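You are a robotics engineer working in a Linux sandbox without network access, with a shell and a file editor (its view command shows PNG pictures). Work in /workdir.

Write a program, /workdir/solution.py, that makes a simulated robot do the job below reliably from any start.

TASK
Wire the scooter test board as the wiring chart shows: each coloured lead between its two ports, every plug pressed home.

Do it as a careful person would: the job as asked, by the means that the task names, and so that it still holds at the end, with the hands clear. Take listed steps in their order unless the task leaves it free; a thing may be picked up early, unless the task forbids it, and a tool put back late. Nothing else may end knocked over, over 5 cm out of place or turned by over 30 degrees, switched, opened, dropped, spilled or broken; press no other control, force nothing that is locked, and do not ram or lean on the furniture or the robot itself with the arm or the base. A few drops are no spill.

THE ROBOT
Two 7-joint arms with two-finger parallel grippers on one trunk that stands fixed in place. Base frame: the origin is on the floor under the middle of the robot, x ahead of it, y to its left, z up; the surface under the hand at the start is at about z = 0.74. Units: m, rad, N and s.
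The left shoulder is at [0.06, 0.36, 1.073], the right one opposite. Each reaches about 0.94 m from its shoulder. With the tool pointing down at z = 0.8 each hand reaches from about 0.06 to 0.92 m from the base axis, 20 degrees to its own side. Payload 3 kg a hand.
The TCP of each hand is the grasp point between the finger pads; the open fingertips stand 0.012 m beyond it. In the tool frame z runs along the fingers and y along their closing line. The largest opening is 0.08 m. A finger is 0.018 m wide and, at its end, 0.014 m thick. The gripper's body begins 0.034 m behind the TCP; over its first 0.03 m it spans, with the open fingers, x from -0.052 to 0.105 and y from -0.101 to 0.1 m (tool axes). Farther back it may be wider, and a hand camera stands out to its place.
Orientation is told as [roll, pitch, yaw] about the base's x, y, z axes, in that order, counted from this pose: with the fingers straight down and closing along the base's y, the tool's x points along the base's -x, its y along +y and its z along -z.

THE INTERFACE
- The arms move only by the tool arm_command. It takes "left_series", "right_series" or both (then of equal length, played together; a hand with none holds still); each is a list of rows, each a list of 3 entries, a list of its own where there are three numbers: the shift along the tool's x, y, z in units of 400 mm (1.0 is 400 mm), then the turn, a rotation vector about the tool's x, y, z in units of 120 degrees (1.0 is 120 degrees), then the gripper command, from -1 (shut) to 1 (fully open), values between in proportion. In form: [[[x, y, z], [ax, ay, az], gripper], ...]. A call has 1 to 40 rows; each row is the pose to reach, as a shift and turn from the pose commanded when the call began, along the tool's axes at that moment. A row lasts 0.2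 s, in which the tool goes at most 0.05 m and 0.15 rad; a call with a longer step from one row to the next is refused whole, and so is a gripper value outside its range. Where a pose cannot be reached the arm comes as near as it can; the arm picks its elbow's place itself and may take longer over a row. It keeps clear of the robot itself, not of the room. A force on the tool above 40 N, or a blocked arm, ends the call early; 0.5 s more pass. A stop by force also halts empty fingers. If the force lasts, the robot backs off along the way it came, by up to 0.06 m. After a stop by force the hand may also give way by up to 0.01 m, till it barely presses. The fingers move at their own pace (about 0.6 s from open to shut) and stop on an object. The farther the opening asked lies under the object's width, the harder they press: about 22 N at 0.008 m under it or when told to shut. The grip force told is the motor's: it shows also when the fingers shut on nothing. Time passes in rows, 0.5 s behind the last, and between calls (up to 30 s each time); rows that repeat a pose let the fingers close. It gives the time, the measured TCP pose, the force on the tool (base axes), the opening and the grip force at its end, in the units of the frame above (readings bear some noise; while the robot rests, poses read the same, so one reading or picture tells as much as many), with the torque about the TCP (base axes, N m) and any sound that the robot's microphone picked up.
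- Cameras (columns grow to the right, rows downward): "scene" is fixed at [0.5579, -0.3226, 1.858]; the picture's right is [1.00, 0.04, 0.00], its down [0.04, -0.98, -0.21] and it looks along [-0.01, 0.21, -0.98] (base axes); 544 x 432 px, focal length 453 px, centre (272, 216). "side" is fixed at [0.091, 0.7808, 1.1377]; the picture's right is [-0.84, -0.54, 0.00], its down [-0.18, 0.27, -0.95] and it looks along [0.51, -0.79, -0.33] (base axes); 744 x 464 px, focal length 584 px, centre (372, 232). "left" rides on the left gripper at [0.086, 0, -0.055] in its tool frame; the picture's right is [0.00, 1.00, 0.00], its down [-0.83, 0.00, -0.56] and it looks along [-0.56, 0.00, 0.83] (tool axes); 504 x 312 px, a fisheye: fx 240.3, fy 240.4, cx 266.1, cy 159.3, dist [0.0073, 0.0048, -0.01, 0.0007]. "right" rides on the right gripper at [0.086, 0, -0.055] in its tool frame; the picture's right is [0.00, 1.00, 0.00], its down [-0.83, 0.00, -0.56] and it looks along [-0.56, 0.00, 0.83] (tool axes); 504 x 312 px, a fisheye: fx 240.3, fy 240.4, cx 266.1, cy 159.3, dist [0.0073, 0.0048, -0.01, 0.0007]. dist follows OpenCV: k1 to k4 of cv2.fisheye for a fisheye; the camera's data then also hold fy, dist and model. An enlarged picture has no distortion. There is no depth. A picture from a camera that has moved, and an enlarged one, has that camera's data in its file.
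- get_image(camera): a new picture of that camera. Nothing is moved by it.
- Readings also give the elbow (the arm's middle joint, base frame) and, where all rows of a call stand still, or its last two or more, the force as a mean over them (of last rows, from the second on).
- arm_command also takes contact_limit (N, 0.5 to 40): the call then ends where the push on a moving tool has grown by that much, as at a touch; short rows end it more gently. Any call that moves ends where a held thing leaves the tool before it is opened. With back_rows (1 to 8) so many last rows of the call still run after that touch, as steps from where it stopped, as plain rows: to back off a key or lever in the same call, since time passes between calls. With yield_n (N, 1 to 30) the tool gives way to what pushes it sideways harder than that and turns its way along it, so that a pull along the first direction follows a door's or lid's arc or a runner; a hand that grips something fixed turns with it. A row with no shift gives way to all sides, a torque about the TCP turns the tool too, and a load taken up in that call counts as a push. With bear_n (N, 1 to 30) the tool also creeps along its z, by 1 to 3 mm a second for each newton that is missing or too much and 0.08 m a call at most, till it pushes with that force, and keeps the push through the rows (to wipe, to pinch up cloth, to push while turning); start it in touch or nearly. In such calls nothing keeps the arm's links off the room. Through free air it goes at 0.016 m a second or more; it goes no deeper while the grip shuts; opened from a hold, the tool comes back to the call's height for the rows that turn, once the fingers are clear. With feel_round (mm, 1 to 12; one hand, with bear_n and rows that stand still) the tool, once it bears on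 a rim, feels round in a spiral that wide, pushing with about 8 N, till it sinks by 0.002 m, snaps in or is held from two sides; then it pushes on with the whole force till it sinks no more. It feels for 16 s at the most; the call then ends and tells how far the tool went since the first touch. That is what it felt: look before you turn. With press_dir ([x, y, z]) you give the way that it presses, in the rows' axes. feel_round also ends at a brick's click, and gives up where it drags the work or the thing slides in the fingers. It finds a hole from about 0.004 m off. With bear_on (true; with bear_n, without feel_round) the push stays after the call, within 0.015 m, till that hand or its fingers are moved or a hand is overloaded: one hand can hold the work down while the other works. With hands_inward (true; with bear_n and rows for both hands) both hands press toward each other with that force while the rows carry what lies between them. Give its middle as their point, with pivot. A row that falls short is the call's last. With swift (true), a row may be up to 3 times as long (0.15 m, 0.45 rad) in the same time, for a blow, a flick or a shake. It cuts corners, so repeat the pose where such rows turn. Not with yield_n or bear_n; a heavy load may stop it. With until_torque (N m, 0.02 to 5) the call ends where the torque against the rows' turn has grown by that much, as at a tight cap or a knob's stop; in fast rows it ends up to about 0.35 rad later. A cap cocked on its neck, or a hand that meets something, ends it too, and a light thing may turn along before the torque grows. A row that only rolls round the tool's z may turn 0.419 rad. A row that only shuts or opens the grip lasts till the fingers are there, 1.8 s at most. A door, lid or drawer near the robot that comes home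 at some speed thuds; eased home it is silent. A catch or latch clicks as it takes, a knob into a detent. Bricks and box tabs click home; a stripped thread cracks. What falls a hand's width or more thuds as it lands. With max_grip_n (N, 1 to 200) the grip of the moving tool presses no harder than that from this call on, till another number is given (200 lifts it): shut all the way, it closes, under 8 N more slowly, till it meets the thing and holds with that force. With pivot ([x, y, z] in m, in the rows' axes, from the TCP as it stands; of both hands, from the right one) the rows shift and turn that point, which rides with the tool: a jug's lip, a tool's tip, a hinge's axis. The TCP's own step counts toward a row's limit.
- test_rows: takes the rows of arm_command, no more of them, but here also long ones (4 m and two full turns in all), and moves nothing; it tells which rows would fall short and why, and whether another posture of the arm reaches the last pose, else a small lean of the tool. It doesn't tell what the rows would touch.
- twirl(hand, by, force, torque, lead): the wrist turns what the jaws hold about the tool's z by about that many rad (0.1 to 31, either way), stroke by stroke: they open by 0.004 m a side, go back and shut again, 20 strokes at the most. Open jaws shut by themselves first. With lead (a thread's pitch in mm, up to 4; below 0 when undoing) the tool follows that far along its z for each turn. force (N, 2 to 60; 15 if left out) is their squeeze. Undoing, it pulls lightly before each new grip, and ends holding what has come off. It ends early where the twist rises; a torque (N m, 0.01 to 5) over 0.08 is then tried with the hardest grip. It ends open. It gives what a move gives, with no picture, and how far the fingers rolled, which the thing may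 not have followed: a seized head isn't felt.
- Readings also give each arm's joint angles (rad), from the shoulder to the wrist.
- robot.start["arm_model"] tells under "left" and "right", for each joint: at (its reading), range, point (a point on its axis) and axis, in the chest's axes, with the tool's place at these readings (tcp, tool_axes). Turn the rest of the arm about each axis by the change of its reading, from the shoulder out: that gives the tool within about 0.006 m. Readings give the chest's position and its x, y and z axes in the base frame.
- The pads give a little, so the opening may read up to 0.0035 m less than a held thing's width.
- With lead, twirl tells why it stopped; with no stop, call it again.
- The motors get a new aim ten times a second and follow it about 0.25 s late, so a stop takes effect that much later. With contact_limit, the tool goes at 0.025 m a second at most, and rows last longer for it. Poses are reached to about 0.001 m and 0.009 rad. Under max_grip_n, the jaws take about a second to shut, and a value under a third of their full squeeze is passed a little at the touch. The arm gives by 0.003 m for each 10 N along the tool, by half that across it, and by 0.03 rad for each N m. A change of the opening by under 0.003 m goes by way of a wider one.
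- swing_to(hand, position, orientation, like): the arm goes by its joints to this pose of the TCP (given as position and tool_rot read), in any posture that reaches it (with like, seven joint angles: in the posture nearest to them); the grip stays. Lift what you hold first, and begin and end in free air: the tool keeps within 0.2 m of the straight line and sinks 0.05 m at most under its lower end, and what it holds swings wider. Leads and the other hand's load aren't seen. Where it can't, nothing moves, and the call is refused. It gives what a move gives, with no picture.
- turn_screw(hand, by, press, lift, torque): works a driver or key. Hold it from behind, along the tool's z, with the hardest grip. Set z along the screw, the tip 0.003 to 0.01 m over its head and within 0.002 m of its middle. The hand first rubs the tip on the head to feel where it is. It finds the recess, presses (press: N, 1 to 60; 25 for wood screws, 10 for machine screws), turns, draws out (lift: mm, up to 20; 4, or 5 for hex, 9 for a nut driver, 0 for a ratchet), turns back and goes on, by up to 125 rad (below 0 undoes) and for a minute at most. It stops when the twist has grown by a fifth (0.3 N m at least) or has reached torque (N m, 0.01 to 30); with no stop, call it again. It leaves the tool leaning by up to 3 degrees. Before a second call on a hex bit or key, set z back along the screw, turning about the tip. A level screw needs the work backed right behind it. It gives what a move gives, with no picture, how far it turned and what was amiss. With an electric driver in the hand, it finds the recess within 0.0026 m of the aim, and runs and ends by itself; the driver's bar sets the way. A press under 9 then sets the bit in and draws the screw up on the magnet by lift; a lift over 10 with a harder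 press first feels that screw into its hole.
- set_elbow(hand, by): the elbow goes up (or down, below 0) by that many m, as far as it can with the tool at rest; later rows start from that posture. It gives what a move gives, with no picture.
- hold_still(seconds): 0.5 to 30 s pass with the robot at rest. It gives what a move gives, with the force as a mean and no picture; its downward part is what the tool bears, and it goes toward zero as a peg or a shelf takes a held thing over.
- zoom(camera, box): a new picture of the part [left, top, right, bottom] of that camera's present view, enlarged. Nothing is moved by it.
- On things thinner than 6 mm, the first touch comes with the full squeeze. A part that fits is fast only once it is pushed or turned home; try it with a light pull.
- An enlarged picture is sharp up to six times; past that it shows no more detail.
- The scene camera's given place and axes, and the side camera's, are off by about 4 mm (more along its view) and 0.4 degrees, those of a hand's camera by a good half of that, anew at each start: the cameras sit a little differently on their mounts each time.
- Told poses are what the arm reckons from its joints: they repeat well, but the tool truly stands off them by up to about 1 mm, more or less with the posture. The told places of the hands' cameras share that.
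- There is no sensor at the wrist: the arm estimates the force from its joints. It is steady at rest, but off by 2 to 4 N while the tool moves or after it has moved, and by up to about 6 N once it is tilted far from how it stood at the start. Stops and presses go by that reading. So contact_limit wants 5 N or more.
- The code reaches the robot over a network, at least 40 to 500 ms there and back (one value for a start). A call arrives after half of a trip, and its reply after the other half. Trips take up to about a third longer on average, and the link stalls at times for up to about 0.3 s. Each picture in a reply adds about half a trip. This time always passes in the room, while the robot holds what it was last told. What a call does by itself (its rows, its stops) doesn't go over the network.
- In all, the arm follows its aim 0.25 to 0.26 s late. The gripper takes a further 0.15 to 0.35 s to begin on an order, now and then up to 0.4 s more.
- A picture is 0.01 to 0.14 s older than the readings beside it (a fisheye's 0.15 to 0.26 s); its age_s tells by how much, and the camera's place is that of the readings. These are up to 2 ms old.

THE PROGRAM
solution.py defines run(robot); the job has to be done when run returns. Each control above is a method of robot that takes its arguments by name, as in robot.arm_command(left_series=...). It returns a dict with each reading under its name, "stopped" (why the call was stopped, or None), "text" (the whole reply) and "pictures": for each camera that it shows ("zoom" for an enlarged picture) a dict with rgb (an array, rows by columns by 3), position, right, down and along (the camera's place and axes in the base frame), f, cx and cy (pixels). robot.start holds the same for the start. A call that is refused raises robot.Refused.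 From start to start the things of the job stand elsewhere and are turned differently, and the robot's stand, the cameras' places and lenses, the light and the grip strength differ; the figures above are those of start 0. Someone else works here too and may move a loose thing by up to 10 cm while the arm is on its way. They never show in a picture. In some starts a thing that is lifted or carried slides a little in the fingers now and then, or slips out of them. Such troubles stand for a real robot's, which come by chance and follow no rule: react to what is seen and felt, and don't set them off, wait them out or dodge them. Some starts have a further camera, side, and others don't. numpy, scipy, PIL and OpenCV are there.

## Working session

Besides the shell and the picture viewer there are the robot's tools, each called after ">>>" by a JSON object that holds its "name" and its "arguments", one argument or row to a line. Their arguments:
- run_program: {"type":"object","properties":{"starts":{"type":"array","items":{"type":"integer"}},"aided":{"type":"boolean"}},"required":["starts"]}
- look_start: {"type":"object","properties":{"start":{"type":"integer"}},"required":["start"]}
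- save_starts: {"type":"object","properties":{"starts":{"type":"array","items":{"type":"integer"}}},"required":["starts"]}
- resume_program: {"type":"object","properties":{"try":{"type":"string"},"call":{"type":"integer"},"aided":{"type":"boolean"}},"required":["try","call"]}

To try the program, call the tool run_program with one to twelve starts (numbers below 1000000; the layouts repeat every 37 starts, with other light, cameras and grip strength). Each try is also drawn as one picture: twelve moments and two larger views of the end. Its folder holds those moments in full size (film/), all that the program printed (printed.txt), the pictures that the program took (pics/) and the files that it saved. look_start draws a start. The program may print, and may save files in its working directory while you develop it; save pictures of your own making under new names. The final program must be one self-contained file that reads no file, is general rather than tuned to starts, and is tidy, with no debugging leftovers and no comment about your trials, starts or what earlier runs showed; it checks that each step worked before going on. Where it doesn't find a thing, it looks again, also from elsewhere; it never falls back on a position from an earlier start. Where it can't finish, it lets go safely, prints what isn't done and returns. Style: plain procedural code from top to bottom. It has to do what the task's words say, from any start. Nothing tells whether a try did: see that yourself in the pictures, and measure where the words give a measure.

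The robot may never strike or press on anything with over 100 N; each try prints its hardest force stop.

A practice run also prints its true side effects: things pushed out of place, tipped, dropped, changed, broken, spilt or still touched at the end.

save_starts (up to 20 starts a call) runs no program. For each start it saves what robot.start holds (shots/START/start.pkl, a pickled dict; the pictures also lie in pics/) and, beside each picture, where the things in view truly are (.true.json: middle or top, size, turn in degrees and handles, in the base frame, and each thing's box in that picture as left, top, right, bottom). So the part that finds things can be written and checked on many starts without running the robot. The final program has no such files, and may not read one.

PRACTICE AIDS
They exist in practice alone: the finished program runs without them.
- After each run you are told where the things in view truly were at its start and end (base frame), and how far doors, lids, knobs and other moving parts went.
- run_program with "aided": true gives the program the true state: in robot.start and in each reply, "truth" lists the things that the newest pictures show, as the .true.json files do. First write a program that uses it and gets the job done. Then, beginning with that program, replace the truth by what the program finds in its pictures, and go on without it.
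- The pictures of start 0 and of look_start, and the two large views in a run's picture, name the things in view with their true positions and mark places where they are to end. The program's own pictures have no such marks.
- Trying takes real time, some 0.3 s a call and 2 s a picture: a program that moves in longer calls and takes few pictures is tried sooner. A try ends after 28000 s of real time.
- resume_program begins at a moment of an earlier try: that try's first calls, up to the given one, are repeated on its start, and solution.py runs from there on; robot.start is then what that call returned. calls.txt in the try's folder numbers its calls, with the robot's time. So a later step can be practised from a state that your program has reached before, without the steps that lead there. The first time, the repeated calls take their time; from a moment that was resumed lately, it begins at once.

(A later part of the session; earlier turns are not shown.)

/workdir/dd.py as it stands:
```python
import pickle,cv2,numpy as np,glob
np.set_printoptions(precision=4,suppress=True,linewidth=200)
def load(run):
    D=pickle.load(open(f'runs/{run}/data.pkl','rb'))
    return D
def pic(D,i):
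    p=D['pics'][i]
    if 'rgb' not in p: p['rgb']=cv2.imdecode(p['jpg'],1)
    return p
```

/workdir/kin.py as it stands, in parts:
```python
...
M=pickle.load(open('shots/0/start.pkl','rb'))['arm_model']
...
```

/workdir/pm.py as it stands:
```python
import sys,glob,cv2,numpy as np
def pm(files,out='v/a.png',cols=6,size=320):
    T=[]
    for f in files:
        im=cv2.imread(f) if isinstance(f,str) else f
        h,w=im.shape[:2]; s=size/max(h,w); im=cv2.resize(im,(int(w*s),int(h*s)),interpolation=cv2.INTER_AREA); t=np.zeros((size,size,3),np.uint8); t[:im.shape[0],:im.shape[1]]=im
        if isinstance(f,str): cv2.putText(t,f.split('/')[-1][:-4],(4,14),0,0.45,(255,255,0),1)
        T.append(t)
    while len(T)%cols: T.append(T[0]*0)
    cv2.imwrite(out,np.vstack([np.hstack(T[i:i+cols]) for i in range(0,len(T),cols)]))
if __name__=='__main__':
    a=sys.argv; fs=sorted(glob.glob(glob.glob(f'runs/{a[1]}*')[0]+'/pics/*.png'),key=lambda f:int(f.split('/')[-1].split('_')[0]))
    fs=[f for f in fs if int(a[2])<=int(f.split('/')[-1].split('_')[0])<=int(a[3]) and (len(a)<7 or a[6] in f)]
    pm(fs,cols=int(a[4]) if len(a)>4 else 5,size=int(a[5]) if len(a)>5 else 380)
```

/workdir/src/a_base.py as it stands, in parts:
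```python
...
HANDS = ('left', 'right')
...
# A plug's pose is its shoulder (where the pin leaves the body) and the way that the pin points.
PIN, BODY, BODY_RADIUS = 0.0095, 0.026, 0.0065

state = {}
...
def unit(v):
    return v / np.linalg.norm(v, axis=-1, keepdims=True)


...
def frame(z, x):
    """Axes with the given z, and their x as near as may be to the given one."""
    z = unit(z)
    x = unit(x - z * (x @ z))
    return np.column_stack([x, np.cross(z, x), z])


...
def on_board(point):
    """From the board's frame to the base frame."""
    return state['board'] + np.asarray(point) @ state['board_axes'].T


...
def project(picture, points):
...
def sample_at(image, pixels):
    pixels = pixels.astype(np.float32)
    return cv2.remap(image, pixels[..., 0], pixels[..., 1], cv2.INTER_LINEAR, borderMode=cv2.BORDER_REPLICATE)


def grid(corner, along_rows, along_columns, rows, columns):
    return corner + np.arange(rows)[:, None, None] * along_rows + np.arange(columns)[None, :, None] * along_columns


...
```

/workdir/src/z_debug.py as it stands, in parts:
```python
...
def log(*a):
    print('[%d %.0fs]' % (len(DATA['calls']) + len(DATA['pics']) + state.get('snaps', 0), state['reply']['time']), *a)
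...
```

View /workdir/v/a.png

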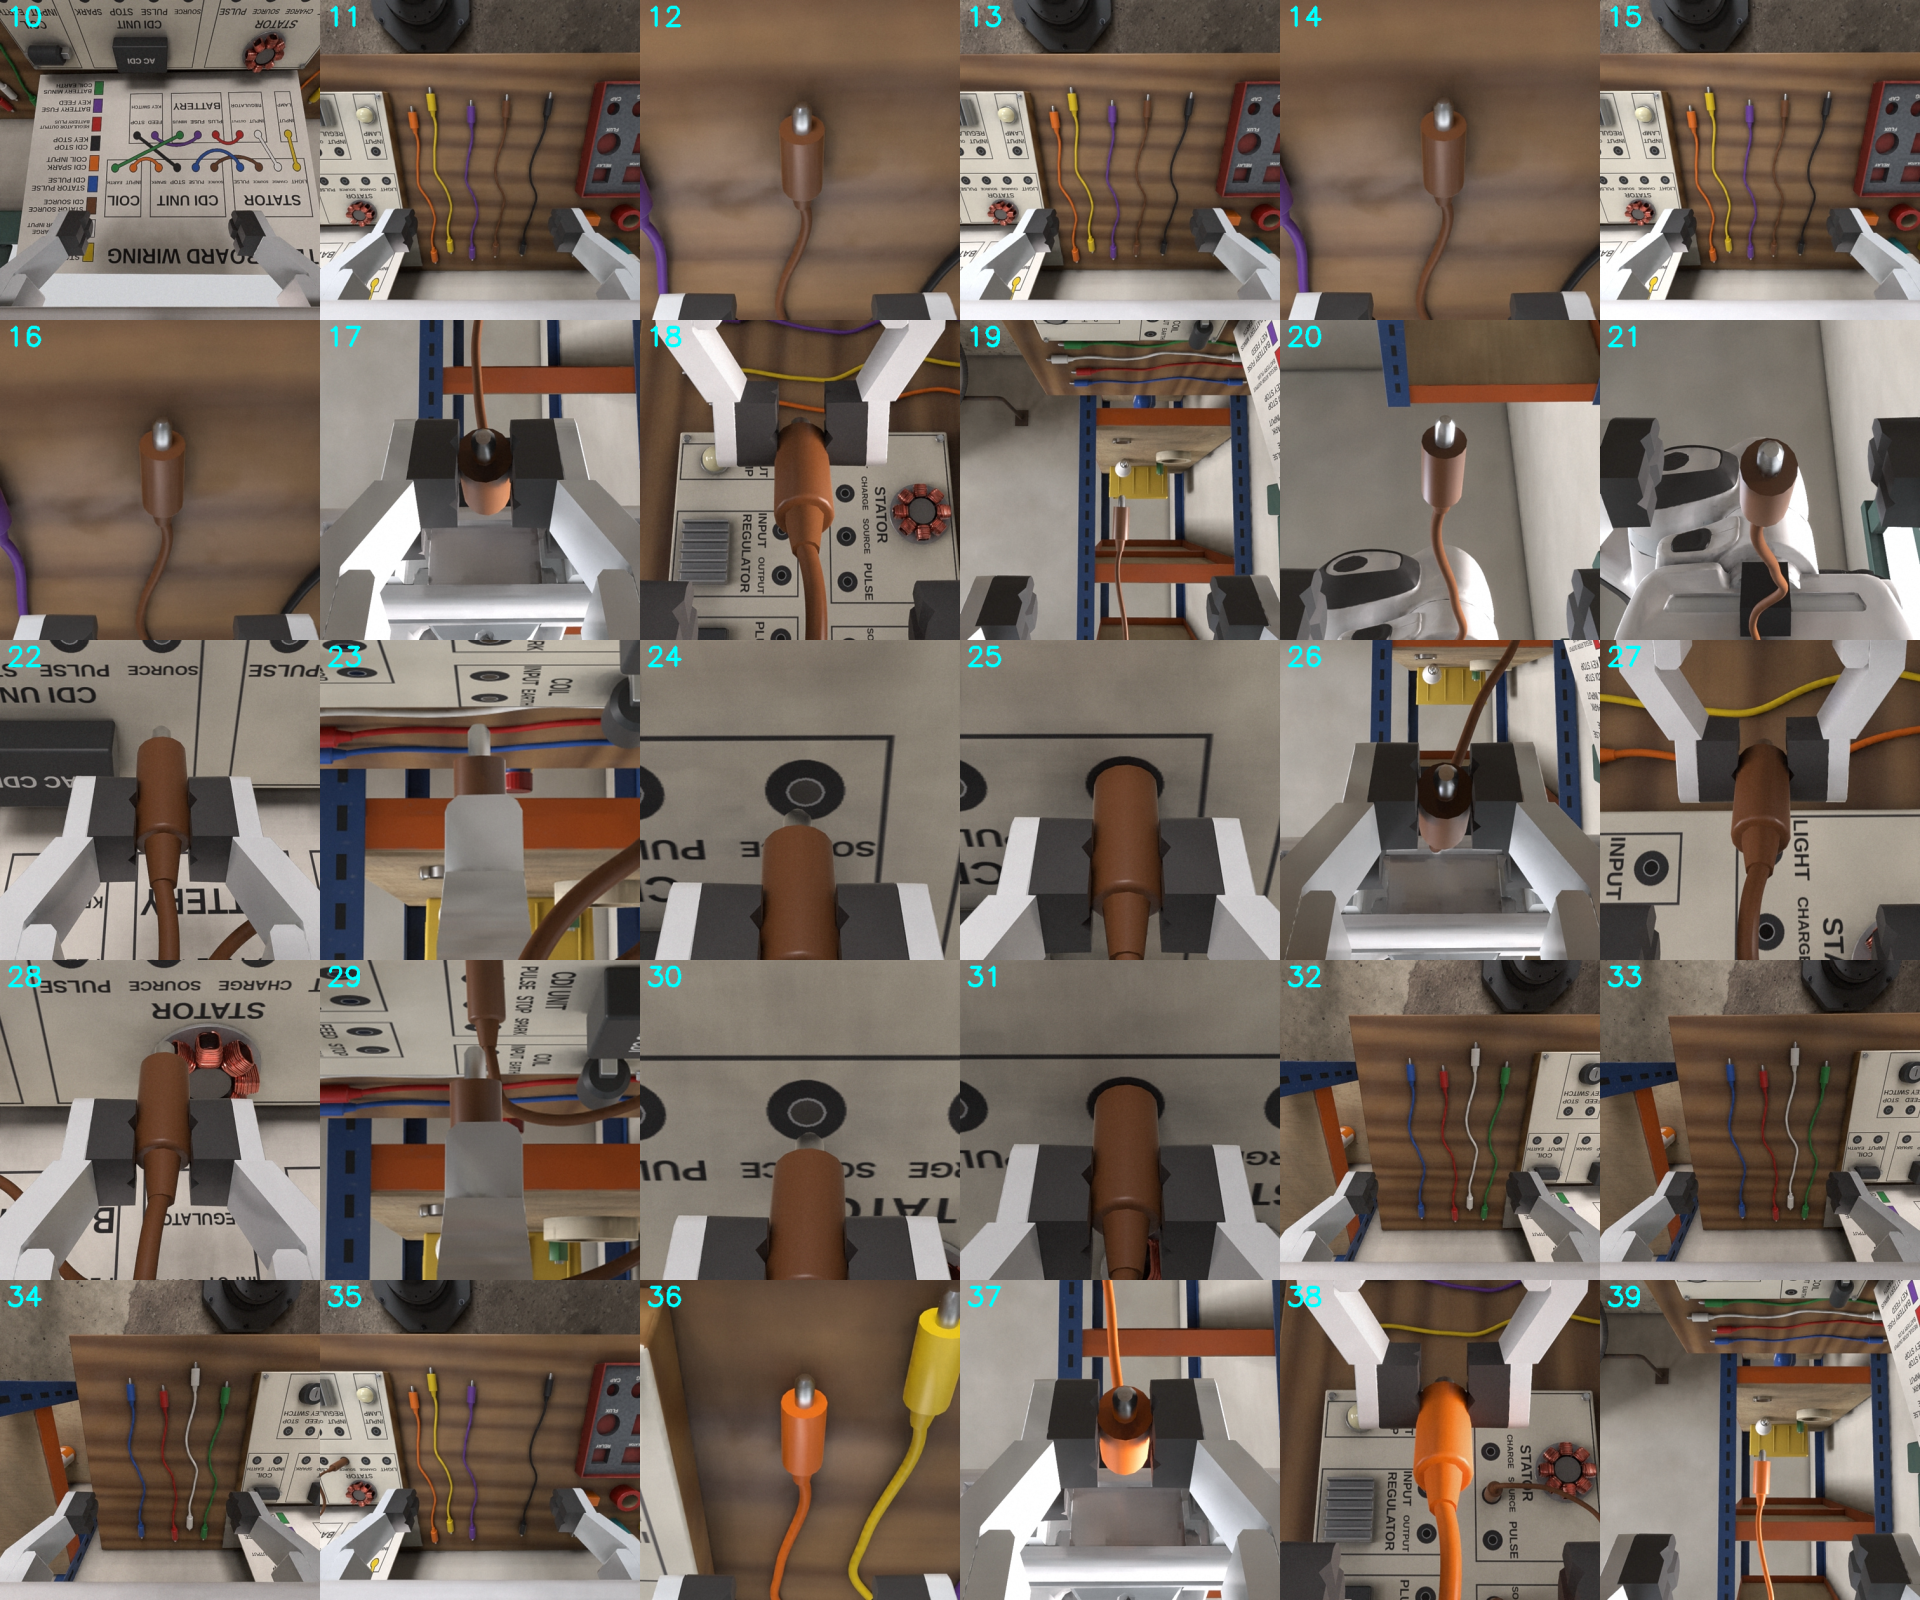

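```bash
cd /workdir && python3 -c "
from dd import *
import kin
print(np.array(kin.M['left']['range']).T, np.array(kin.M['right']['range']).T)
np.set_printoptions(precision=2)
D=load('011_start33')
print(D['state']['board'])
last=None
for i,c in enumerate(D['calls'][:110]):
    q=np.array(c['right_joint angles'])
    if last is None or np.abs(q-last).max()>0.25 or 'leant' in c['text']:
        print(i,np.array(c['right_position']),np.array(c['right_tool_rot']),q,np.array(c['right_elbow']),'LEANT' if 'leant' in c['text'] else '')
        last=q
"
```

```text
[[-2.862 -1.728 -2.862  0.105 -2.862 -0.576 -3.648]
 [ 2.862  1.728  2.862  3.037  2.862  3.124  2.077]] [[-2.862 -1.728 -2.862  0.105 -2.862 -0.576 -3.648]
 [ 2.862  1.728  2.862  3.037  2.862  3.124  2.077]]
[0.53 0.08 0.76]
0 [ 0.32 -0.34  1.1 ] [ 0. -0.  0.] [ 0.21 -0.99 -0.11  2.79 -0.09  1.33  0.17] [-0.15 -0.41  1.32] 
9 [0.55 0.08 0.94] [0.   0.53 0.  ] [0.51 0.77 0.19 1.25 0.19 1.55 0.63] [ 0.29 -0.21  1.24] 
10 [0.51 0.02 0.91] [-0.    0.08  1.23] [ 0.43  0.37  0.29  2.01 -0.2   0.86 -0.39] [ 0.22 -0.26  1.34] 
11 [ 0.53 -0.    0.84] [-0.01  0.09 -0.  ] [ 0.54  0.49  0.11  2.01 -0.01  0.71  0.65] [ 0.24 -0.24  1.31] 
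12 [0.52 0.05 0.92] [-0.    0.3  -1.14] [0.61 0.39 0.07 1.99 0.4  0.73 1.52] [ 0.22 -0.24  1.34] 
13 [0.54 0.06 0.81] [0. 0. 0.] [ 0.64  0.64  0.09  1.86 -0.08  0.64  0.77] [ 0.26 -0.2   1.28] 
17 [ 0.32 -0.34  1.1 ] [ 0. -0. -0.] [ 0.28 -0.99 -0.16  2.79 -0.13  1.34  0.22] [-0.15 -0.43  1.31] 
18 [0.55 0.07 1.  ] [-0.01 -0.54  0.01] [ 0.38  0.29  0.4   2.01 -0.88  0.63  1.4 ] [ 0.2  -0.27  1.35] 
19 [ 0.33 -0.34  1.1 ] [ 0.01 -0.    0.  ] [ 0.24 -0.98 -0.14  2.79 -0.12  1.33  0.19] [-0.15 -0.42  1.32] 
32 [ 0.52 -0.17  1.26] [-0.    0.96 -1.58] [ 0.26 -0.33 -0.15  2.13  0.94  1.34  1.45] [ 0.04 -0.38  1.4 ] 
33 [ 0.52 -0.06  1.15] [ 0.    0.98 -1.57] [ 0.37 -0.19  0.    2.26  1.15  1.01  1.31] [ 0.08 -0.35  1.4 ] 
44 [0.55 0.1  0.85] [0. 0. 0.] [ 0.67  0.65  0.09  1.72 -0.08  0.78  0.8 ] [ 0.26 -0.19  1.28] 
49 [0.55 0.09 1.04] [ 0.    0.96 -1.56] [0.35 0.24 0.29 2.01 1.29 0.7  1.22] [ 0.19 -0.28  1.36] 
50 [0.55 0.2  0.93] [ 0.    0.97 -1.57] [0.49 0.64 0.36 1.72 1.37 0.47 1.12] [ 0.27 -0.22  1.28] 
57 [0.55 0.19 0.85] [-0.01  0.   -0.  ] [ 0.92  0.84 -0.11  1.37  0.1   0.95  0.79] [ 0.24 -0.14  1.22] 
61 [0.54 0.14 0.93] [ 0.01  0.   -0.  ] [ 0.89  0.59 -0.11  1.6   0.08  0.95  0.75] [ 0.22 -0.18  1.29] 
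62 [ 0.33 -0.34  1.1 ] [ 0. -0.  0.] [ 0.53 -1.04 -0.36  2.77 -0.31  1.39  0.4 ] [-0.13 -0.5   1.3 ] 
63 [ 0.49 -0.27  0.97] [-0.01  0.26  0.  ] [ 0.76 -0.05 -0.57  2.35  0.02  1.09  0.18] [ 0.13 -0.35  1.39] 
78 [ 0.33 -0.34  1.1 ] [-0.   -0.01 -0.  ] [ 0.56 -1.06 -0.38  2.78 -0.34  1.39  0.43] [-0.12 -0.51  1.29] 
84 [ 0.51 -0.17  1.26] [ 0.    0.95 -1.56] [ 0.73 -0.4  -0.53  2.15  0.79  1.22  1.54] [ 0.05 -0.43  1.39] 
85 [ 0.52 -0.06  1.15] [-0.01  0.99 -1.57] [ 0.84 -0.2  -0.44  2.26  1.08  0.95  1.34] [ 0.09 -0.38  1.4 ] 
90 [ 0.52 -0.02  1.24] [-0.01  0.96 -1.58] [ 0.9  -0.24 -0.41  2.09  0.94  0.97  1.61] [ 0.09 -0.38  1.4 ] 
94 [ 0.55 -0.06  0.85] [0. 0. 0.] [ 0.91  0.44 -0.36  2.12  0.26  0.63  0.36] [ 0.21 -0.22  1.33] 
99 [ 0.55 -0.07  1.04] [-0.    0.96 -1.58] [ 0.72  0.04 -0.4   2.25  1.26  0.97  1.07] [ 0.15 -0.33  1.39] 
100 [0.55 0.04 0.93] [ 0.01  0.97 -1.56] [ 0.85  0.38 -0.32  2.08  1.61  0.87  0.88] [ 0.2  -0.23  1.34] 
106 [ 0.55 -0.01  0.85] [ 0.01  0.   -0.  ] [ 1.16  0.55 -0.56  2.    0.45  0.71  0.31] [ 0.19 -0.17  1.31] 
```

```bash
cd /workdir && python3 -c "
from dd import *
from pm import pm
ims=[]
for run in ('011_start0','011_start2','011_start3'):
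    D=load(run); n=0
    for f in D['fits']:
        if f['colour']=='black' and f['tag']!='table' and n<12:
            for i in (f['pics'][-1:] if f['tag'] in('table2','hang2') else f['pics']):
                p=pic(D,i); im=p['rgb'][:,:,::-1].copy(); cv2.putText(im,f['tag'],(10,40),0,1.4,(255,255,0),3); ims.append(im); n+=1
    ims=ims[:len(ims)//6*6]
pm(ims[:30],cols=6,size=320)
"
```

```text
(no output)
```

View /workdir/v/a.png

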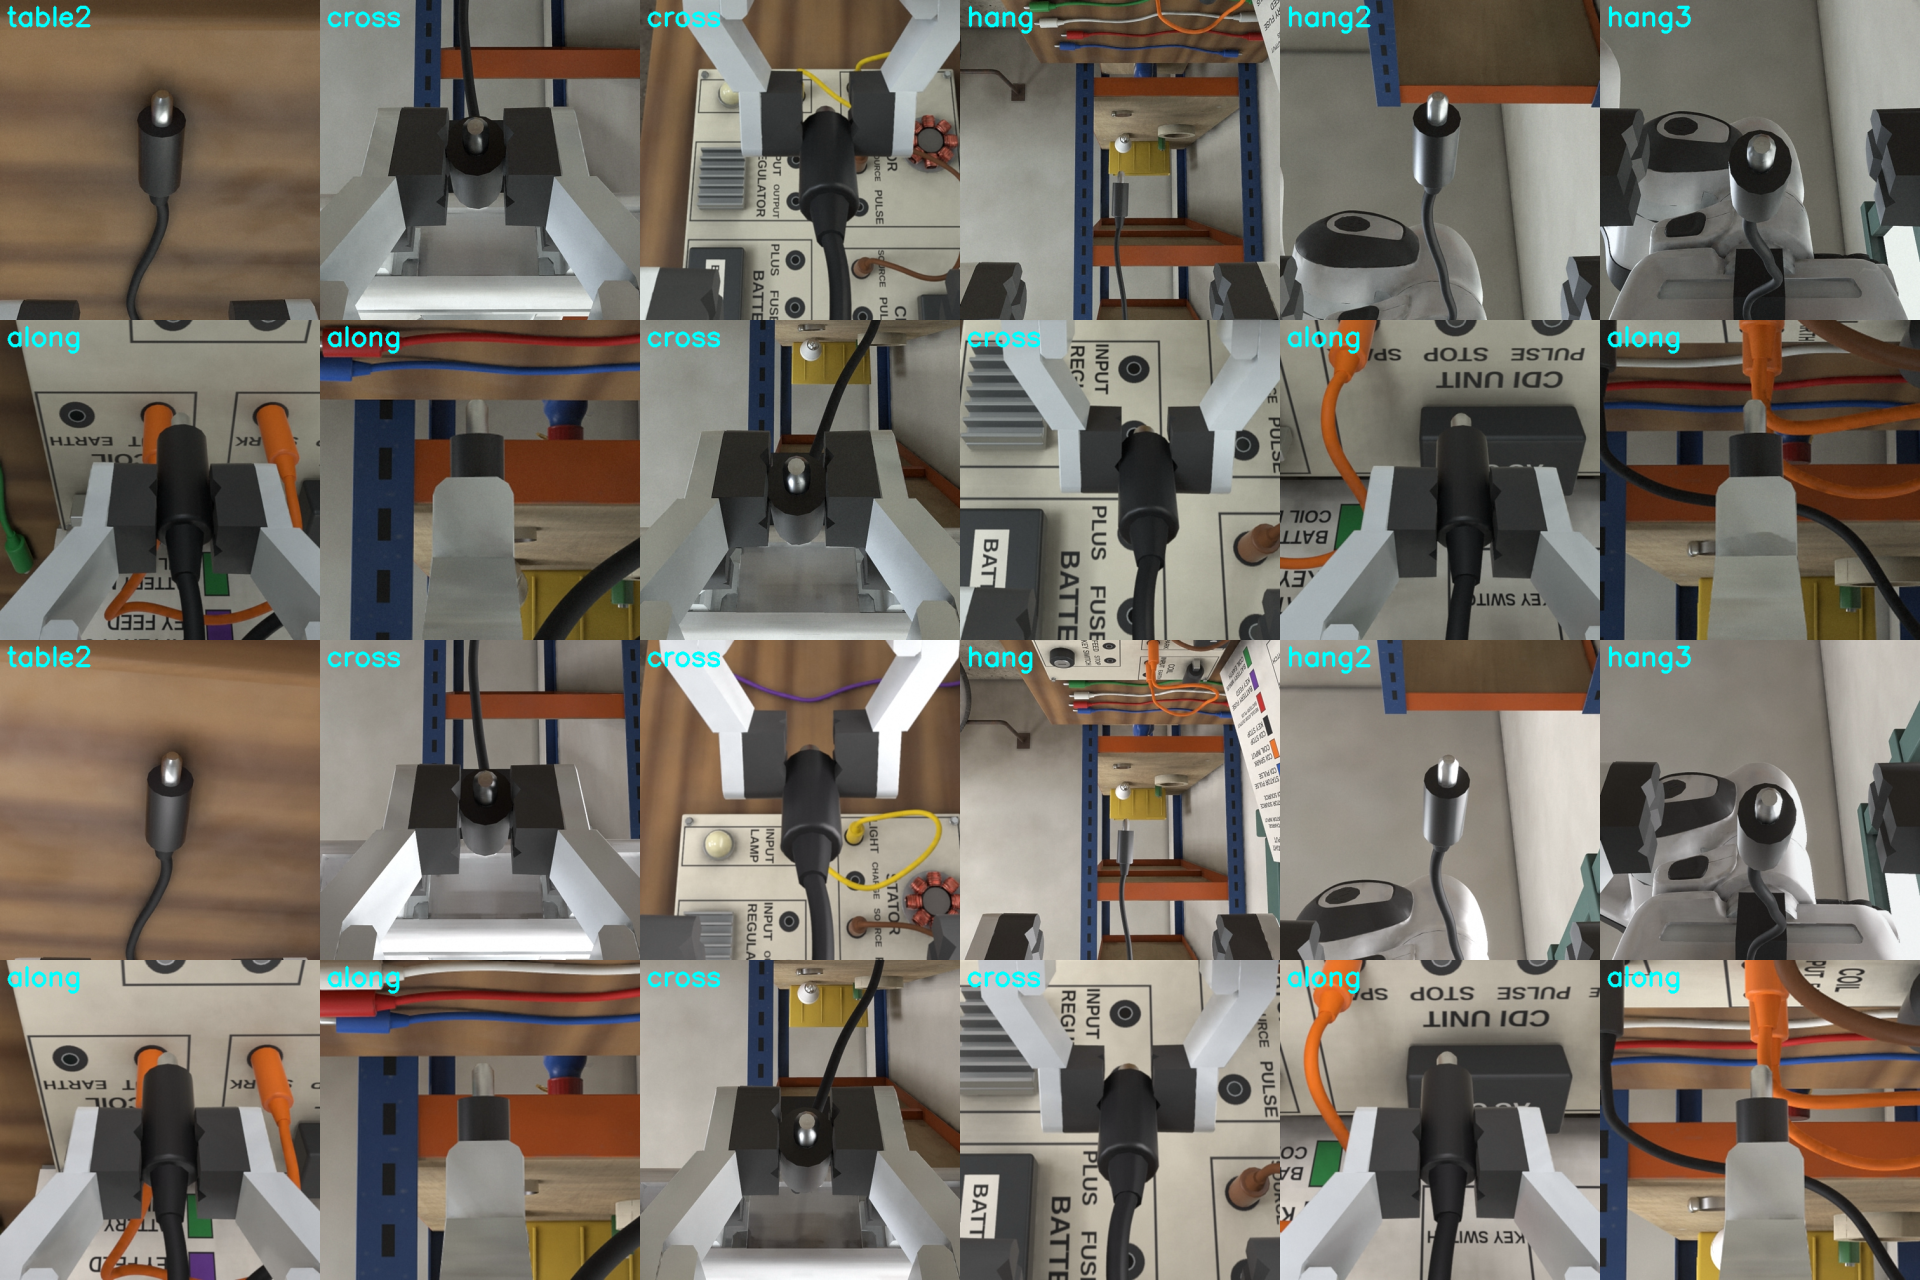

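```bash
cd /workdir && cat > t_col.py <<'E'
from dd import *
import sys
exec(open('src/a_base.py').read())
np.set_printoptions(precision=2)
rows={}
for s in (0,1,2,3,5,6,10,27,29,30,33):
    D=load(f'011_start{s}'); state.update(D['state'])
    wb={}
    for h in HANDS:
        c=[np.median(sample_at(pic(D,i)['rgb'],project(pic(D,i),grid(on_board([-0.05,-0.1,0]),X*.002,Y*.002,50,100))).reshape(-1,3),0) for i in range(10) if D['pics'][i]['hand']==h]
        wb[h]=np.median([v/v[1] for v in c],0)
    p=pic(D,11); v=sample_at(p['rgb'],project(p,grid(on_board([-0.12,0.25,-0.024]),X*.002,Y*.002,130,100))).reshape(-1,3)
    wood=np.median(v,0)
    print(s,wb,'wood',wood,np.log(wood/wb['left'])[:2]-np.log(wood/wb['left'])[1:])
    for f in D['fits']:
        if 'true' not in f: continue
        sh,d=f['true']
        p=pic(D,f['pics'][-1])
        if f['tag'] not in('table','hang','hang2','table2','cross'): continue
        n=unit(np.cross(d,sh-p['position']))
        c=np.median(sample_at(p['rgb'],project(p,grid(sh-d*0.008-n*0.004,-d*0.002,n*0.001,8,9))).reshape(-1,3),0)/wb[p['hand']]
        rows.setdefault((f['colour'],f['tag']),[]).append(np.r_[np.log(c[:2]+4)-np.log(c[1:]+4),c.max()])
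for k in sorted(rows):
    r=np.array(rows[k]); print(k,len(r),np.percentile(r,[5,50,95],axis=0).T.ravel())
# widths
E
python3 t_col.py
```

```text
0 {'left': array([1.03, 1.  , 0.94]), 'right': array([1.06, 1.  , 0.92])} wood [102.  78.  59.] [0.24 0.21]
1 {'left': array([1.02, 1.  , 0.9 ]), 'right': array([1.07, 1.  , 0.88])} wood [102.  79.  57.] [0.23 0.22]
2 {'left': array([1.  , 1.  , 0.92]), 'right': array([1.01, 1.  , 0.91])} wood [100.  79.  59.] [0.24 0.21]
3 {'left': array([1.04, 1.  , 0.92]), 'right': array([1.05, 1.  , 0.91])} wood [128.  99.  74.] [0.22 0.2 ]
5 {'left': array([1.05, 1.  , 0.89]), 'right': array([1.02, 1.  , 0.92])} wood [132. 101.  73.] [0.22 0.21]
6 {'left': array([1.07, 1.  , 0.91]), 'right': array([1.05, 1.  , 0.93])} wood [97. 72. 52.] [0.23 0.23]
10 {'left': array([1.07, 1.  , 0.88]), 'right': array([1.  , 1.  , 0.91])} wood [99. 73. 51.] [0.23 0.23]
27 {'left': array([1.05, 1.  , 0.9 ]), 'right': array([0.99, 1.  , 0.92])} wood [100.  76.  55.] [0.23 0.22]
29 {'left': array([1.05, 1.  , 0.89]), 'right': array([1.04, 1.  , 0.89])} wood [95. 71. 50.] [0.24 0.23]
30 {'left': array([1.03, 1.  , 0.93]), 'right': array([1.05, 1.  , 0.92])} wood [137. 106.  80.] [0.23 0.21]
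33 {'left': array([1.08, 1.  , 0.87]), 'right': array([1.06, 1.  , 0.89])} wood [123.  89.  64.] [0.25 0.19]
('black', 'cross') 18 [-0.06 -0.03 -0.01 -0.12 -0.1  -0.08 30.11 40.73 52.41]
('black', 'hang') 9 [-0.04 -0.02  0.01 -0.1  -0.08 -0.06 44.03 58.25 69.9 ]
('black', 'hang2') 9 [-0.03 -0.03 -0.02 -0.1  -0.08 -0.06 55.22 66.47 81.13]
('black', 'table') 13 [-0.02 -0.    0.04 -0.09 -0.08 -0.05 36.47 44.91 71.37]
('black', 'table2') 13 [-0.04 -0.03  0.   -0.1  -0.07 -0.05 50.33 60.94 84.29]
('brown', 'cross') 18 [  0.38   0.41   0.45   0.29   0.32   0.37  77.5   95.26 134.46]
('brown', 'hang') 11 [  0.27   0.29   0.32   0.11   0.14   0.21  67.36  81.4  118.32]
('brown', 'hang2') 11 [  0.09   0.27   0.31  -0.01   0.11   0.17  62.81  85.3  111.45]
('brown', 'table') 20 [  0.34   0.36   0.38   0.22   0.26   0.28  85.26  98.91 128.57]
('brown', 'table2') 20 [  0.22   0.29   0.35   0.09   0.15   0.19  81.05 103.51 133.  ]
('orange', 'cross') 21 [  0.63   0.67   0.7    0.93   1.04   1.15 159.24 193.67 215.05]
('orange', 'hang') 10 [  0.6    0.62   0.64   0.56   0.56   0.67 149.92 176.52 201.48]
('orange', 'hang2') 10 [  0.52   0.58   0.64   0.35   0.49   0.68 144.76 163.65 199.83]
('orange', 'table') 14 [  0.52   0.63   0.65   0.74   0.83   0.92 170.18 201.44 246.61]
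('orange', 'table2') 14 [  0.5    0.58   0.62   0.48   0.62   0.69 164.26 202.05 243.13]
('purple', 'cross') 20 [  0.43   0.47   0.52  -0.96  -0.92  -0.88 111.15 151.82 188.66]
('purple', 'hang') 10 [  0.3    0.33   0.37  -0.74  -0.7   -0.66 108.52 133.24 160.64]
('purple', 'hang2') 10 [  0.25   0.28   0.35  -0.73  -0.64  -0.59 109.08 128.21 165.91]
('purple', 'table') 11 [  0.38   0.4    0.42  -0.85  -0.82  -0.77 127.38 147.33 193.43]
('purple', 'table2') 11 [  0.25   0.32   0.37  -0.76  -0.69  -0.58 119.77 139.13 183.35]
('yellow', 'cross') 20 [  0.11   0.12   0.14   1.36   1.62   1.73 152.28 185.6  232.65]
('yellow', 'hang') 19 [  0.1    0.13   0.17   0.68   1.1    1.28 105.91 155.29 193.79]
('yellow', 'hang2') 16 [  0.01   0.11   0.13  -0.     0.61   1.03 103.56 149.36 227.22]
('yellow', 'table') 11 [  0.07   0.11   0.13   1.13   1.35   1.43 165.31 190.   239.04]
('yellow', 'table2') 11 [  0.09   0.11   0.12   0.84   1.07   1.16 157.45 185.04 231.02]
```

```bash
cd /workdir && cat > t_w.py <<'E'
from dd import *
exec(open('src/a_base.py').read())
np.set_printoptions(precision=2)
R={'cross':[],'along':[]}
for s in (0,1,2,3,5,6,10,27,29,30,33):
    D=load(f'011_start{s}')
    for f in D['fits']:
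        if 'true' not in f or f['tag'] not in R: continue
        p=D['pics'][f['pics'][0]]; h=p['hand']; P,A=p['poses'][h]
        sh,d=f['true']; a=(sh-P)@A*1000; b=d@A; g=(f['guess'][0]-P)@A*1000; gd=f['guess'][1]@A
        R[f['tag']].append(np.r_[s,p['widths'][h]*1000,a,np.degrees(np.arctan2(b[0],b[2])),np.degrees(b[1]),a-g,np.degrees(np.arctan2(b[0],b[2])-np.arctan2(gd[0],gd[2]))])
for k in R:
    r=np.array(R[k]); print(k,len(r),'start width x y z ang tilt dx dy dz dang'); print(np.percentile(r,[0,5,25,50,75,95,100],axis=0))
    print(r[np.argsort(-np.abs(r[:,7])-np.abs(r[:,9])-np.abs(r[:,10])/3)[:7]])
E
python3 t_w.py
```

```text
cross 97 start width x y z ang tilt dx dy dz dang
[[   0.      0.     -1.29 -124.64    1.74  -42.84  -57.24   -1.29 -124.64   -2.06 -146.64]
 [   0.     11.5    -1.01   -0.81    2.82   99.32   -2.71   -0.87   -0.81   -1.11   -4.91]
 [   2.     11.5    -0.58   -0.41    4.07  102.79   -0.12   -0.36   -0.41   -0.5    -1.23]
 [   6.     11.8    -0.04    0.09    5.83  104.2     0.08   -0.1     0.09    0.06    0.19]
 [  27.     11.9     0.4     0.49    7.88  104.5     0.25    0.34    0.49    0.65    0.59]
 [  30.     12.2     1.01    0.9     9.25  106.66    2.72    1.01    0.9     1.94    2.62]
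 [  33.     12.2   385.59    1.06  136.34  107.94    2.94  385.7     1.06  127.97    4.25]]
[[   1.      0.    385.59 -124.64  136.34  -42.84  -57.24  385.7  -124.64  127.97 -146.64]
 [  30.     11.8     0.08   -0.49    7.81   90.81    0.08   -0.21   -0.49    3.86  -13.5 ]
 [  29.     12.1     0.74   -0.9     5.83   90.83   -2.33    1.08   -0.9     2.25  -13.2 ]
 [   5.     11.5     0.96   -0.68    7.25   92.67   -0.27    0.26   -0.68    1.86  -11.13]
 [  29.     12.1     0.26   -0.2     6.41   95.1    -0.42    0.48   -0.2     1.92   -8.86]
 [  27.     11.5     0.93    0.59   10.13  100.38   -0.03    0.77    0.59    2.01   -3.92]
 [   6.     11.5    -0.41    0.38   10.48  100.67    0.35   -0.3     0.38    1.99   -3.39]]
along 95 start width x y z ang tilt dx dy dz dang
[[ 0.   11.4  -2.18 -1.5  23.6  -3.13 -2.72 -1.94 -1.5  -1.65 -3.08]
 [ 0.   11.5  -1.71 -0.8  23.89 -2.72 -0.41 -1.37 -0.8  -0.93 -2.45]
 [ 2.   11.8  -0.33 -0.39 24.52 -0.17 -0.12 -0.27 -0.39 -0.37 -0.13]
 [ 6.   12.    0.2  -0.1  25.2   0.    0.    0.18 -0.1  -0.12  0.05]
 [27.   12.1   1.05  0.25 25.79  0.29  0.15  0.84  0.25  0.16  0.24]
 [30.   12.3   1.86  0.85 26.59  2.89  0.98  1.88  0.85  0.86  2.83]
 [33.   12.3   2.69  2.09 27.4   5.67  2.89  2.75  2.09  1.16  5.72]]
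[[ 2.   11.8  -2.18  0.55 23.67 -3.13  0.11 -1.92  0.55 -1.2  -3.08]
 [29.   12.3   1.83  0.29 24.53  5.67 -0.02  2.01  0.29 -0.2   5.72]
 [27.   12.1   2.69  0.07 25.08  2.9  -0.06  2.75  0.07  0.04  2.71]
 [ 0.   12.2   1.96 -0.4  27.19  2.61  0.    1.98 -0.4   0.54  2.83]
 [ 2.   12.3   1.65  0.65 24.39  2.55 -0.12  1.86  0.65  0.45  2.64]
 [33.   11.5   1.62  0.91 23.89  2.43  0.28  2.11  0.91  0.16  2.62]
 [ 0.   12.2   1.92 -0.03 24.77  2.73  2.61  1.84 -0.03 -0.3   2.72]]
```

```bash
cd /workdir && cat > src/c_plug.py <<'E'


# ---------------------------------------------------------------- seeing a plug

def tint(rgb):
    """Red over green, green over blue and brightness, as logarithms."""
    logs = np.log(np.asarray(rgb, np.float32) + 4)
    return np.stack([logs[..., 0] - logs[..., 1], logs[..., 1] - logs[..., 2], logs.max(-1)], -1)


def unlikeness(rgb, colour):
    """How far colours are from a lead's, allowing for its sheen and for the exposure; under 1 is alike."""
    seen, own = tint(rgb), tint(COLOURS[colour])
    strength = np.linalg.norm(own[:2]) + 1e-3
    share = np.clip(seen[..., :2] @ own[:2] / strength ** 2, 0.6, 1.25)
    hue = np.linalg.norm(seen[..., :2] - share[..., None] * own[:2], axis=-1) / (0.07 + 0.12 * strength)
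    return np.hypot(hue, (seen[..., 2] - own[2]) / 0.6)


def evidence(picture, colour, point, blur):
    """Per pixel: three numbers for the edges there, by direction, and the likeness to the colour."""
    sigma = max(1.0, blur * picture['f'] / np.linalg.norm(point - picture['position']))
    image = cv2.GaussianBlur(np.sqrt(picture['rgb'].astype(np.float32)), (0, 0), sigma)
    across, down = (cv2.Sobel(image, -1, *order) * (sigma / 8) for order in ((1, 0), (0, 1)))
    edges = np.dstack([(across * across).sum(2), (across * down).sum(2), (down * down).sum(2)])
    edges /= cv2.blur(edges[..., 0] + edges[..., 2], (int(7 * sigma) | 1,) * 2)[..., None] + EDGE_FLOOR ** 2
    likeness = np.exp(-0.5 * unlikeness(image ** 2, colour) ** 2)
    maps = np.dstack([edges, likeness]).astype(np.float32)
    if 'trust' in picture:
        maps *= picture['trust'][..., None]
    return maps


def match(picture, maps, shoulders, directions):
    """How well a plug in each of these poses agrees with the picture."""
    s = ((shoulders - picture['position']) @ picture['axes']).astype(np.float32)[:, None]
    d = (directions @ picture['axes']).astype(np.float32)[:, None]
    ahead = -(s * d).sum(-1, keepdims=True)
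    far = np.linalg.norm(s + ahead * d, axis=-1, keepdims=True) + 1e-6
    toward = -(s + ahead * d) / far
    aside = np.cross(d, toward)

    def column(values):
        return np.asarray(values, np.float32).reshape(1, -1, 1)

    def unhidden(t, radius):
        beyond = np.maximum(t, -BODY - t)
        behind = np.where(t > 0, -ahead, ahead + BODY)
        return (beyond <= 0) | (behind < 0) | (beyond * far > (beyond + behind) * np.sqrt(BODY_RADIUS ** 2 - radius ** 2 + 1e-9))

    def read(points):
        pixels = points[..., :2] / np.maximum(points[..., 2:], 0.01) * picture['f'] + [picture['cx'], picture['cy']]
        pixels = pixels.astype(np.float32)
        return cv2.remap(maps, pixels, None, cv2.INTER_LINEAR)

    t, radius, length = (column(np.repeat(c, 2)) for c in PROFILE.T)
    sign = column([1, -1] * len(PROFILE))
    cosine = np.minimum(radius / far, 1)
    parts = [(s + t * d + radius * (cosine * toward + sign * np.sqrt(1 - cosine ** 2) * aside),
              d * length * unhidden(t, radius))]
    angle = column(np.arange(14) * np.pi / 7)
    spoke = np.cos(angle) * toward + np.sin(angle) * aside
    step = np.cross(d, spoke) * (BODY_RADIUS * np.pi / 7)
    facing = np.cos(angle) * far > BODY_RADIUS
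    parts.append((s + BODY_RADIUS * spoke, step * (facing | (ahead > 0))))
    parts.append((s - BODY * d + (BODY_RADIUS - 0.0003) * spoke, step * (facing | (ahead < -BODY))))
    angle = column([-0.9, 0, 0.9])
    onward = unit(np.cross(s, aside))
    onward *= np.sign((onward * d).sum(-1, keepdims=True))
    parts.append((s + (PIN - PIN_RADIUS) * d + PIN_RADIUS * (np.cos(angle) * onward + np.sin(angle) * aside),
                  (np.cos(angle) * aside - np.sin(angle) * onward) * 0.003 * unhidden(np.float32(PIN), 0)))
    points, steps = (np.concatenate(p, 1) for p in zip(*parts))
    u, v = np.moveaxis(steps[..., :2] - points[..., :2] / points[..., 2:] * steps[..., 2:], -1, 0)
    xx, xy, yy, _ = np.moveaxis(read(points), -1, 0)
    lengthwise = np.sqrt(np.maximum(u * u * xx + 2 * u * v * xy + v * v * yy, 0))
    crosswise = np.sqrt(np.maximum(v * v * xx - 2 * u * v * xy + u * u * yy, 0))
    edge = (crosswise - 0.6 * lengthwise).sum(1) / np.hypot(u, v).sum(1)

    t = column(np.repeat([-0.003, -0.009, -0.016, -0.023], 2))
    inner = read(s + t * d + column([1, -1] * 4) * 0.0045 * aside)[..., 3].mean(1)
    outer = read(s + t * d + column([1, -1] * 4) * 0.0085 * aside)[..., 3].mean(1)
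    return edge + COLOUR_WEIGHT * (inner - 0.5 * outer)


def fit_plug(colour, pictures, guess, spread, aside=None):
    """The pose near the guess that agrees best with the pictures, and its score.

    The spread is how far the guess may be off: along the plug, aside and across (m), then in its
    turn toward aside and across (degrees).
    """
    shoulder, direction = guess
    axes = frame(direction, X + 0.01 * Y if aside is None else aside)[:, [2, 0, 1]].T
    middle = shoulder - direction * BODY / 2
    spread = np.r_[spread[:3], np.radians(spread[3:])]
    random = np.random.default_rng(0)

    def poses(errors):
        directions = unit(direction + errors[:, 3:] @ axes[1:])
        return middle + errors[:, :3] @ axes + directions * BODY / 2, directions

    errors = random.normal(size=(1, 5000, 5)) * spread
    for blur, keep, count in ((0.0009, 40, 60), (0.0006, 16, 80), (0.0004, 6, 150), (0.0003, 3, 200), (0.00025, 1, 1)):
        maps = [evidence(p, colour, middle, blur) for p in pictures]
        for _ in range(2):
            flat = errors.reshape(-1, 5)
            scores = np.mean([match(p, m, *poses(flat)) for p, m in zip(pictures, maps)], 0)
            scores -= PRIOR * ((flat / spread) ** 2).sum(1)
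            leaders = np.arange(len(flat)) if len(errors) == 1 else (
                scores.reshape(len(errors), -1).argmax(1) + np.arange(len(errors)) * errors.shape[1])
            leaders = leaders[np.argsort(-scores[leaders])[:keep]]
            stride = np.minimum(spread, np.array([1.5, 1.5, 1.5, 90, 90]) * blur)
            jumps = random.normal(size=(len(leaders), count, 5)) * random.uniform(0.15, 1.3, (len(leaders), count, 1))
            jumps[:, 0] = 0
            errors = flat[leaders, None] + jumps * stride
    shoulders, directions = poses(flat[leaders])
    return (shoulders[0], directions[0]), scores[leaders[0]]
E
python3 - <<'E'
import re
s=open('/workdir/src/a_base.py').read()
s=s.replace("PIN, BODY, BODY_RADIUS = 0.0095, 0.026, 0.0065\n","""PIN, PIN_RADIUS, BODY, BODY_RADIUS = 0.0095, 0.0024, 0.026, 0.0065
# Stretches of its outline, on the pin, the body and the sleeve: place from the shoulder, radius, length.
PROFILE = np.array([(t, 2.4, 3.5) for t in (5.3, 1.8)] + [(-t, 6.5, 3.25) for t in np.arange(1.6, 26, 3.25)]
                   + [(-28.2, 3.7, 4.5), (-32.7, 3.05, 4.5)]) / 1000
COLOURS = {'yellow': (190, 170, 45), 'orange': (200, 105, 45), 'red': (150, 42, 42), 'brown': (100, 68, 48),
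           'green': (42, 110, 58), 'blue': (42, 72, 155), 'purple': (95, 62, 135), 'black': (46, 46, 46),
           'white': (200, 200, 195)}
EDGE_FLOOR, COLOUR_WEIGHT, PRIOR = 0.12, 0.4, 0.012
""")
open('/workdir/src/a_base.py','w').write(s)
E
cat > t_fit.py <<'E'
from dd import *
from pm import pm
import sys,time
for f in ('a_base','c_plug'): exec(open(f'src/{f}.py').read())
np.set_printoptions(precision=2)
def draw(p,q,col,im):
    s,d=q; v=p['position']-s; m=unit(v-d*(v@d)); n=np.cross(d,m); a=np.linspace(0,6.2832,40)[:,None]
    for t,r in ((0,.0065),(-.026,.0065),(.0071,.0024),(-.035,.00275)):
        cv2.polylines(im,[(project(p,s+t*d+r*(np.cos(a)*m+np.sin(a)*n))*16).astype(np.int32)],True,col,1,cv2.LINE_AA,4)
def show(pics,qs,text):
    out=[]
    for p in pics:
        im=p['rgb'][:,:,::-1].copy()
        for q,c in zip(qs,((0,255,0),(255,0,255),(255,255,0))): draw(p,q,c,im)
        c=project(p,qs[0][0]-qs[0][1]*.011); r=max(60,.03*p['f']/np.linalg.norm(qs[0][0]-p['position']))
        im=cv2.warpAffine(im,np.array([[160/r,0,160-c[0]*160/r],[0,160/r,160-c[1]*160/r]]),(320,320)); cv2.putText(im,text,(4,16),0,.55,(255,255,0),2); out.append(im)
    return out
def cover(p,P,A,w):
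    c=np.array([[x,y,z] for x in(-.0105,.0105) for y in (-.02,.02) for z in (-.06,.0135)])
    t=np.ones(p['rgb'].shape[:2],np.float32); cv2.fillConvexPoly(t,cv2.convexHull(project(p,P+c@A.T).astype(np.int32)),0); return dict(p,trust=t)
if __name__=='__main__':
    tag=sys.argv[1]; exec(' '.join(sys.argv[2:])); R=[]; ims=[]; rng=np.random.default_rng(1); t0=time.time()
    for s in (0,1,2,3,5,6,10,27,29,30,33):
        D=load(f'011_start{s}')
        for f in D['fits']:
            if 'true' not in f or f['tag']!=tag or np.linalg.norm(f['true'][0]-f['guess'][0])>.02: continue
            P=[pic(D,i) for i in f['pics']]; h=P[0]['hand']; T,A=P[0]['poses'][h]; sh,d=f['true']; g=f['guess']; aside=A[:,1]
            if tag=='cross': sp=[.003,.0005,.003,1,8]
            if tag=='along': sp=[.003,.0005,.002,1,5]; P[1]=cover(P[1],T,A,0)
            if tag=='table2': sp=[.004,.003,.001,8,2]; aside=np.cross(Z,d)
            if tag=='hang2': sp=[.003,.003,.008,6,10]; aside=X
            if tag=='hang3': sp=[.002,.002,.002,4,4]; aside=X
            ax=frame(d,aside)[:,[2,0,1]].T; e=rng.normal(size=5)*sp*.7; g=(g[0]+e[:3]@ax,unit(g[1]+np.radians(e[3:])@ax[1:]))
            q,sc=fit_plug(f['colour'],P,g,sp,aside)
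            r=np.r_[ax@(q[0]-sh)*1000,np.degrees(ax[1:]@q[1]),sc,np.linalg.norm((q[0]-q[1]*.013)-(sh-d*.013))*1000]; R.append(r); ims.append(show(P[-2:],[q,f['true']],f'{s} {f["colour"]} {sc:.2f} {r[6]:.1f}'))
    R=np.array(R); print(tag,len(R),'%.2fs each'%((time.time()-t0)/len(R))); print(np.percentile(R,[0,5,50,95,100],axis=0))
    o=list(np.argsort(-R[:,6])[:6])+list(np.argsort(R[:,5])[:3]); pm([i for k in o for i in ims[k]],cols=6,size=320)
E
python3 t_fit.py cross
```

```text
cross 96 0.74s each
[[-3.45 -1.29 -1.26 -3.74 -4.9   0.68  0.54]
 [-2.97 -0.7  -1.01 -2.48 -1.9   0.74  0.69]
 [-1.55  0.08  0.13 -0.13  0.18  0.99  1.79]
 [ 0.23  0.93  1.79  1.83  3.47  1.15  3.45]
 [ 4.58  1.31  3.57  4.32 12.51  1.22  6.5 ]]
```

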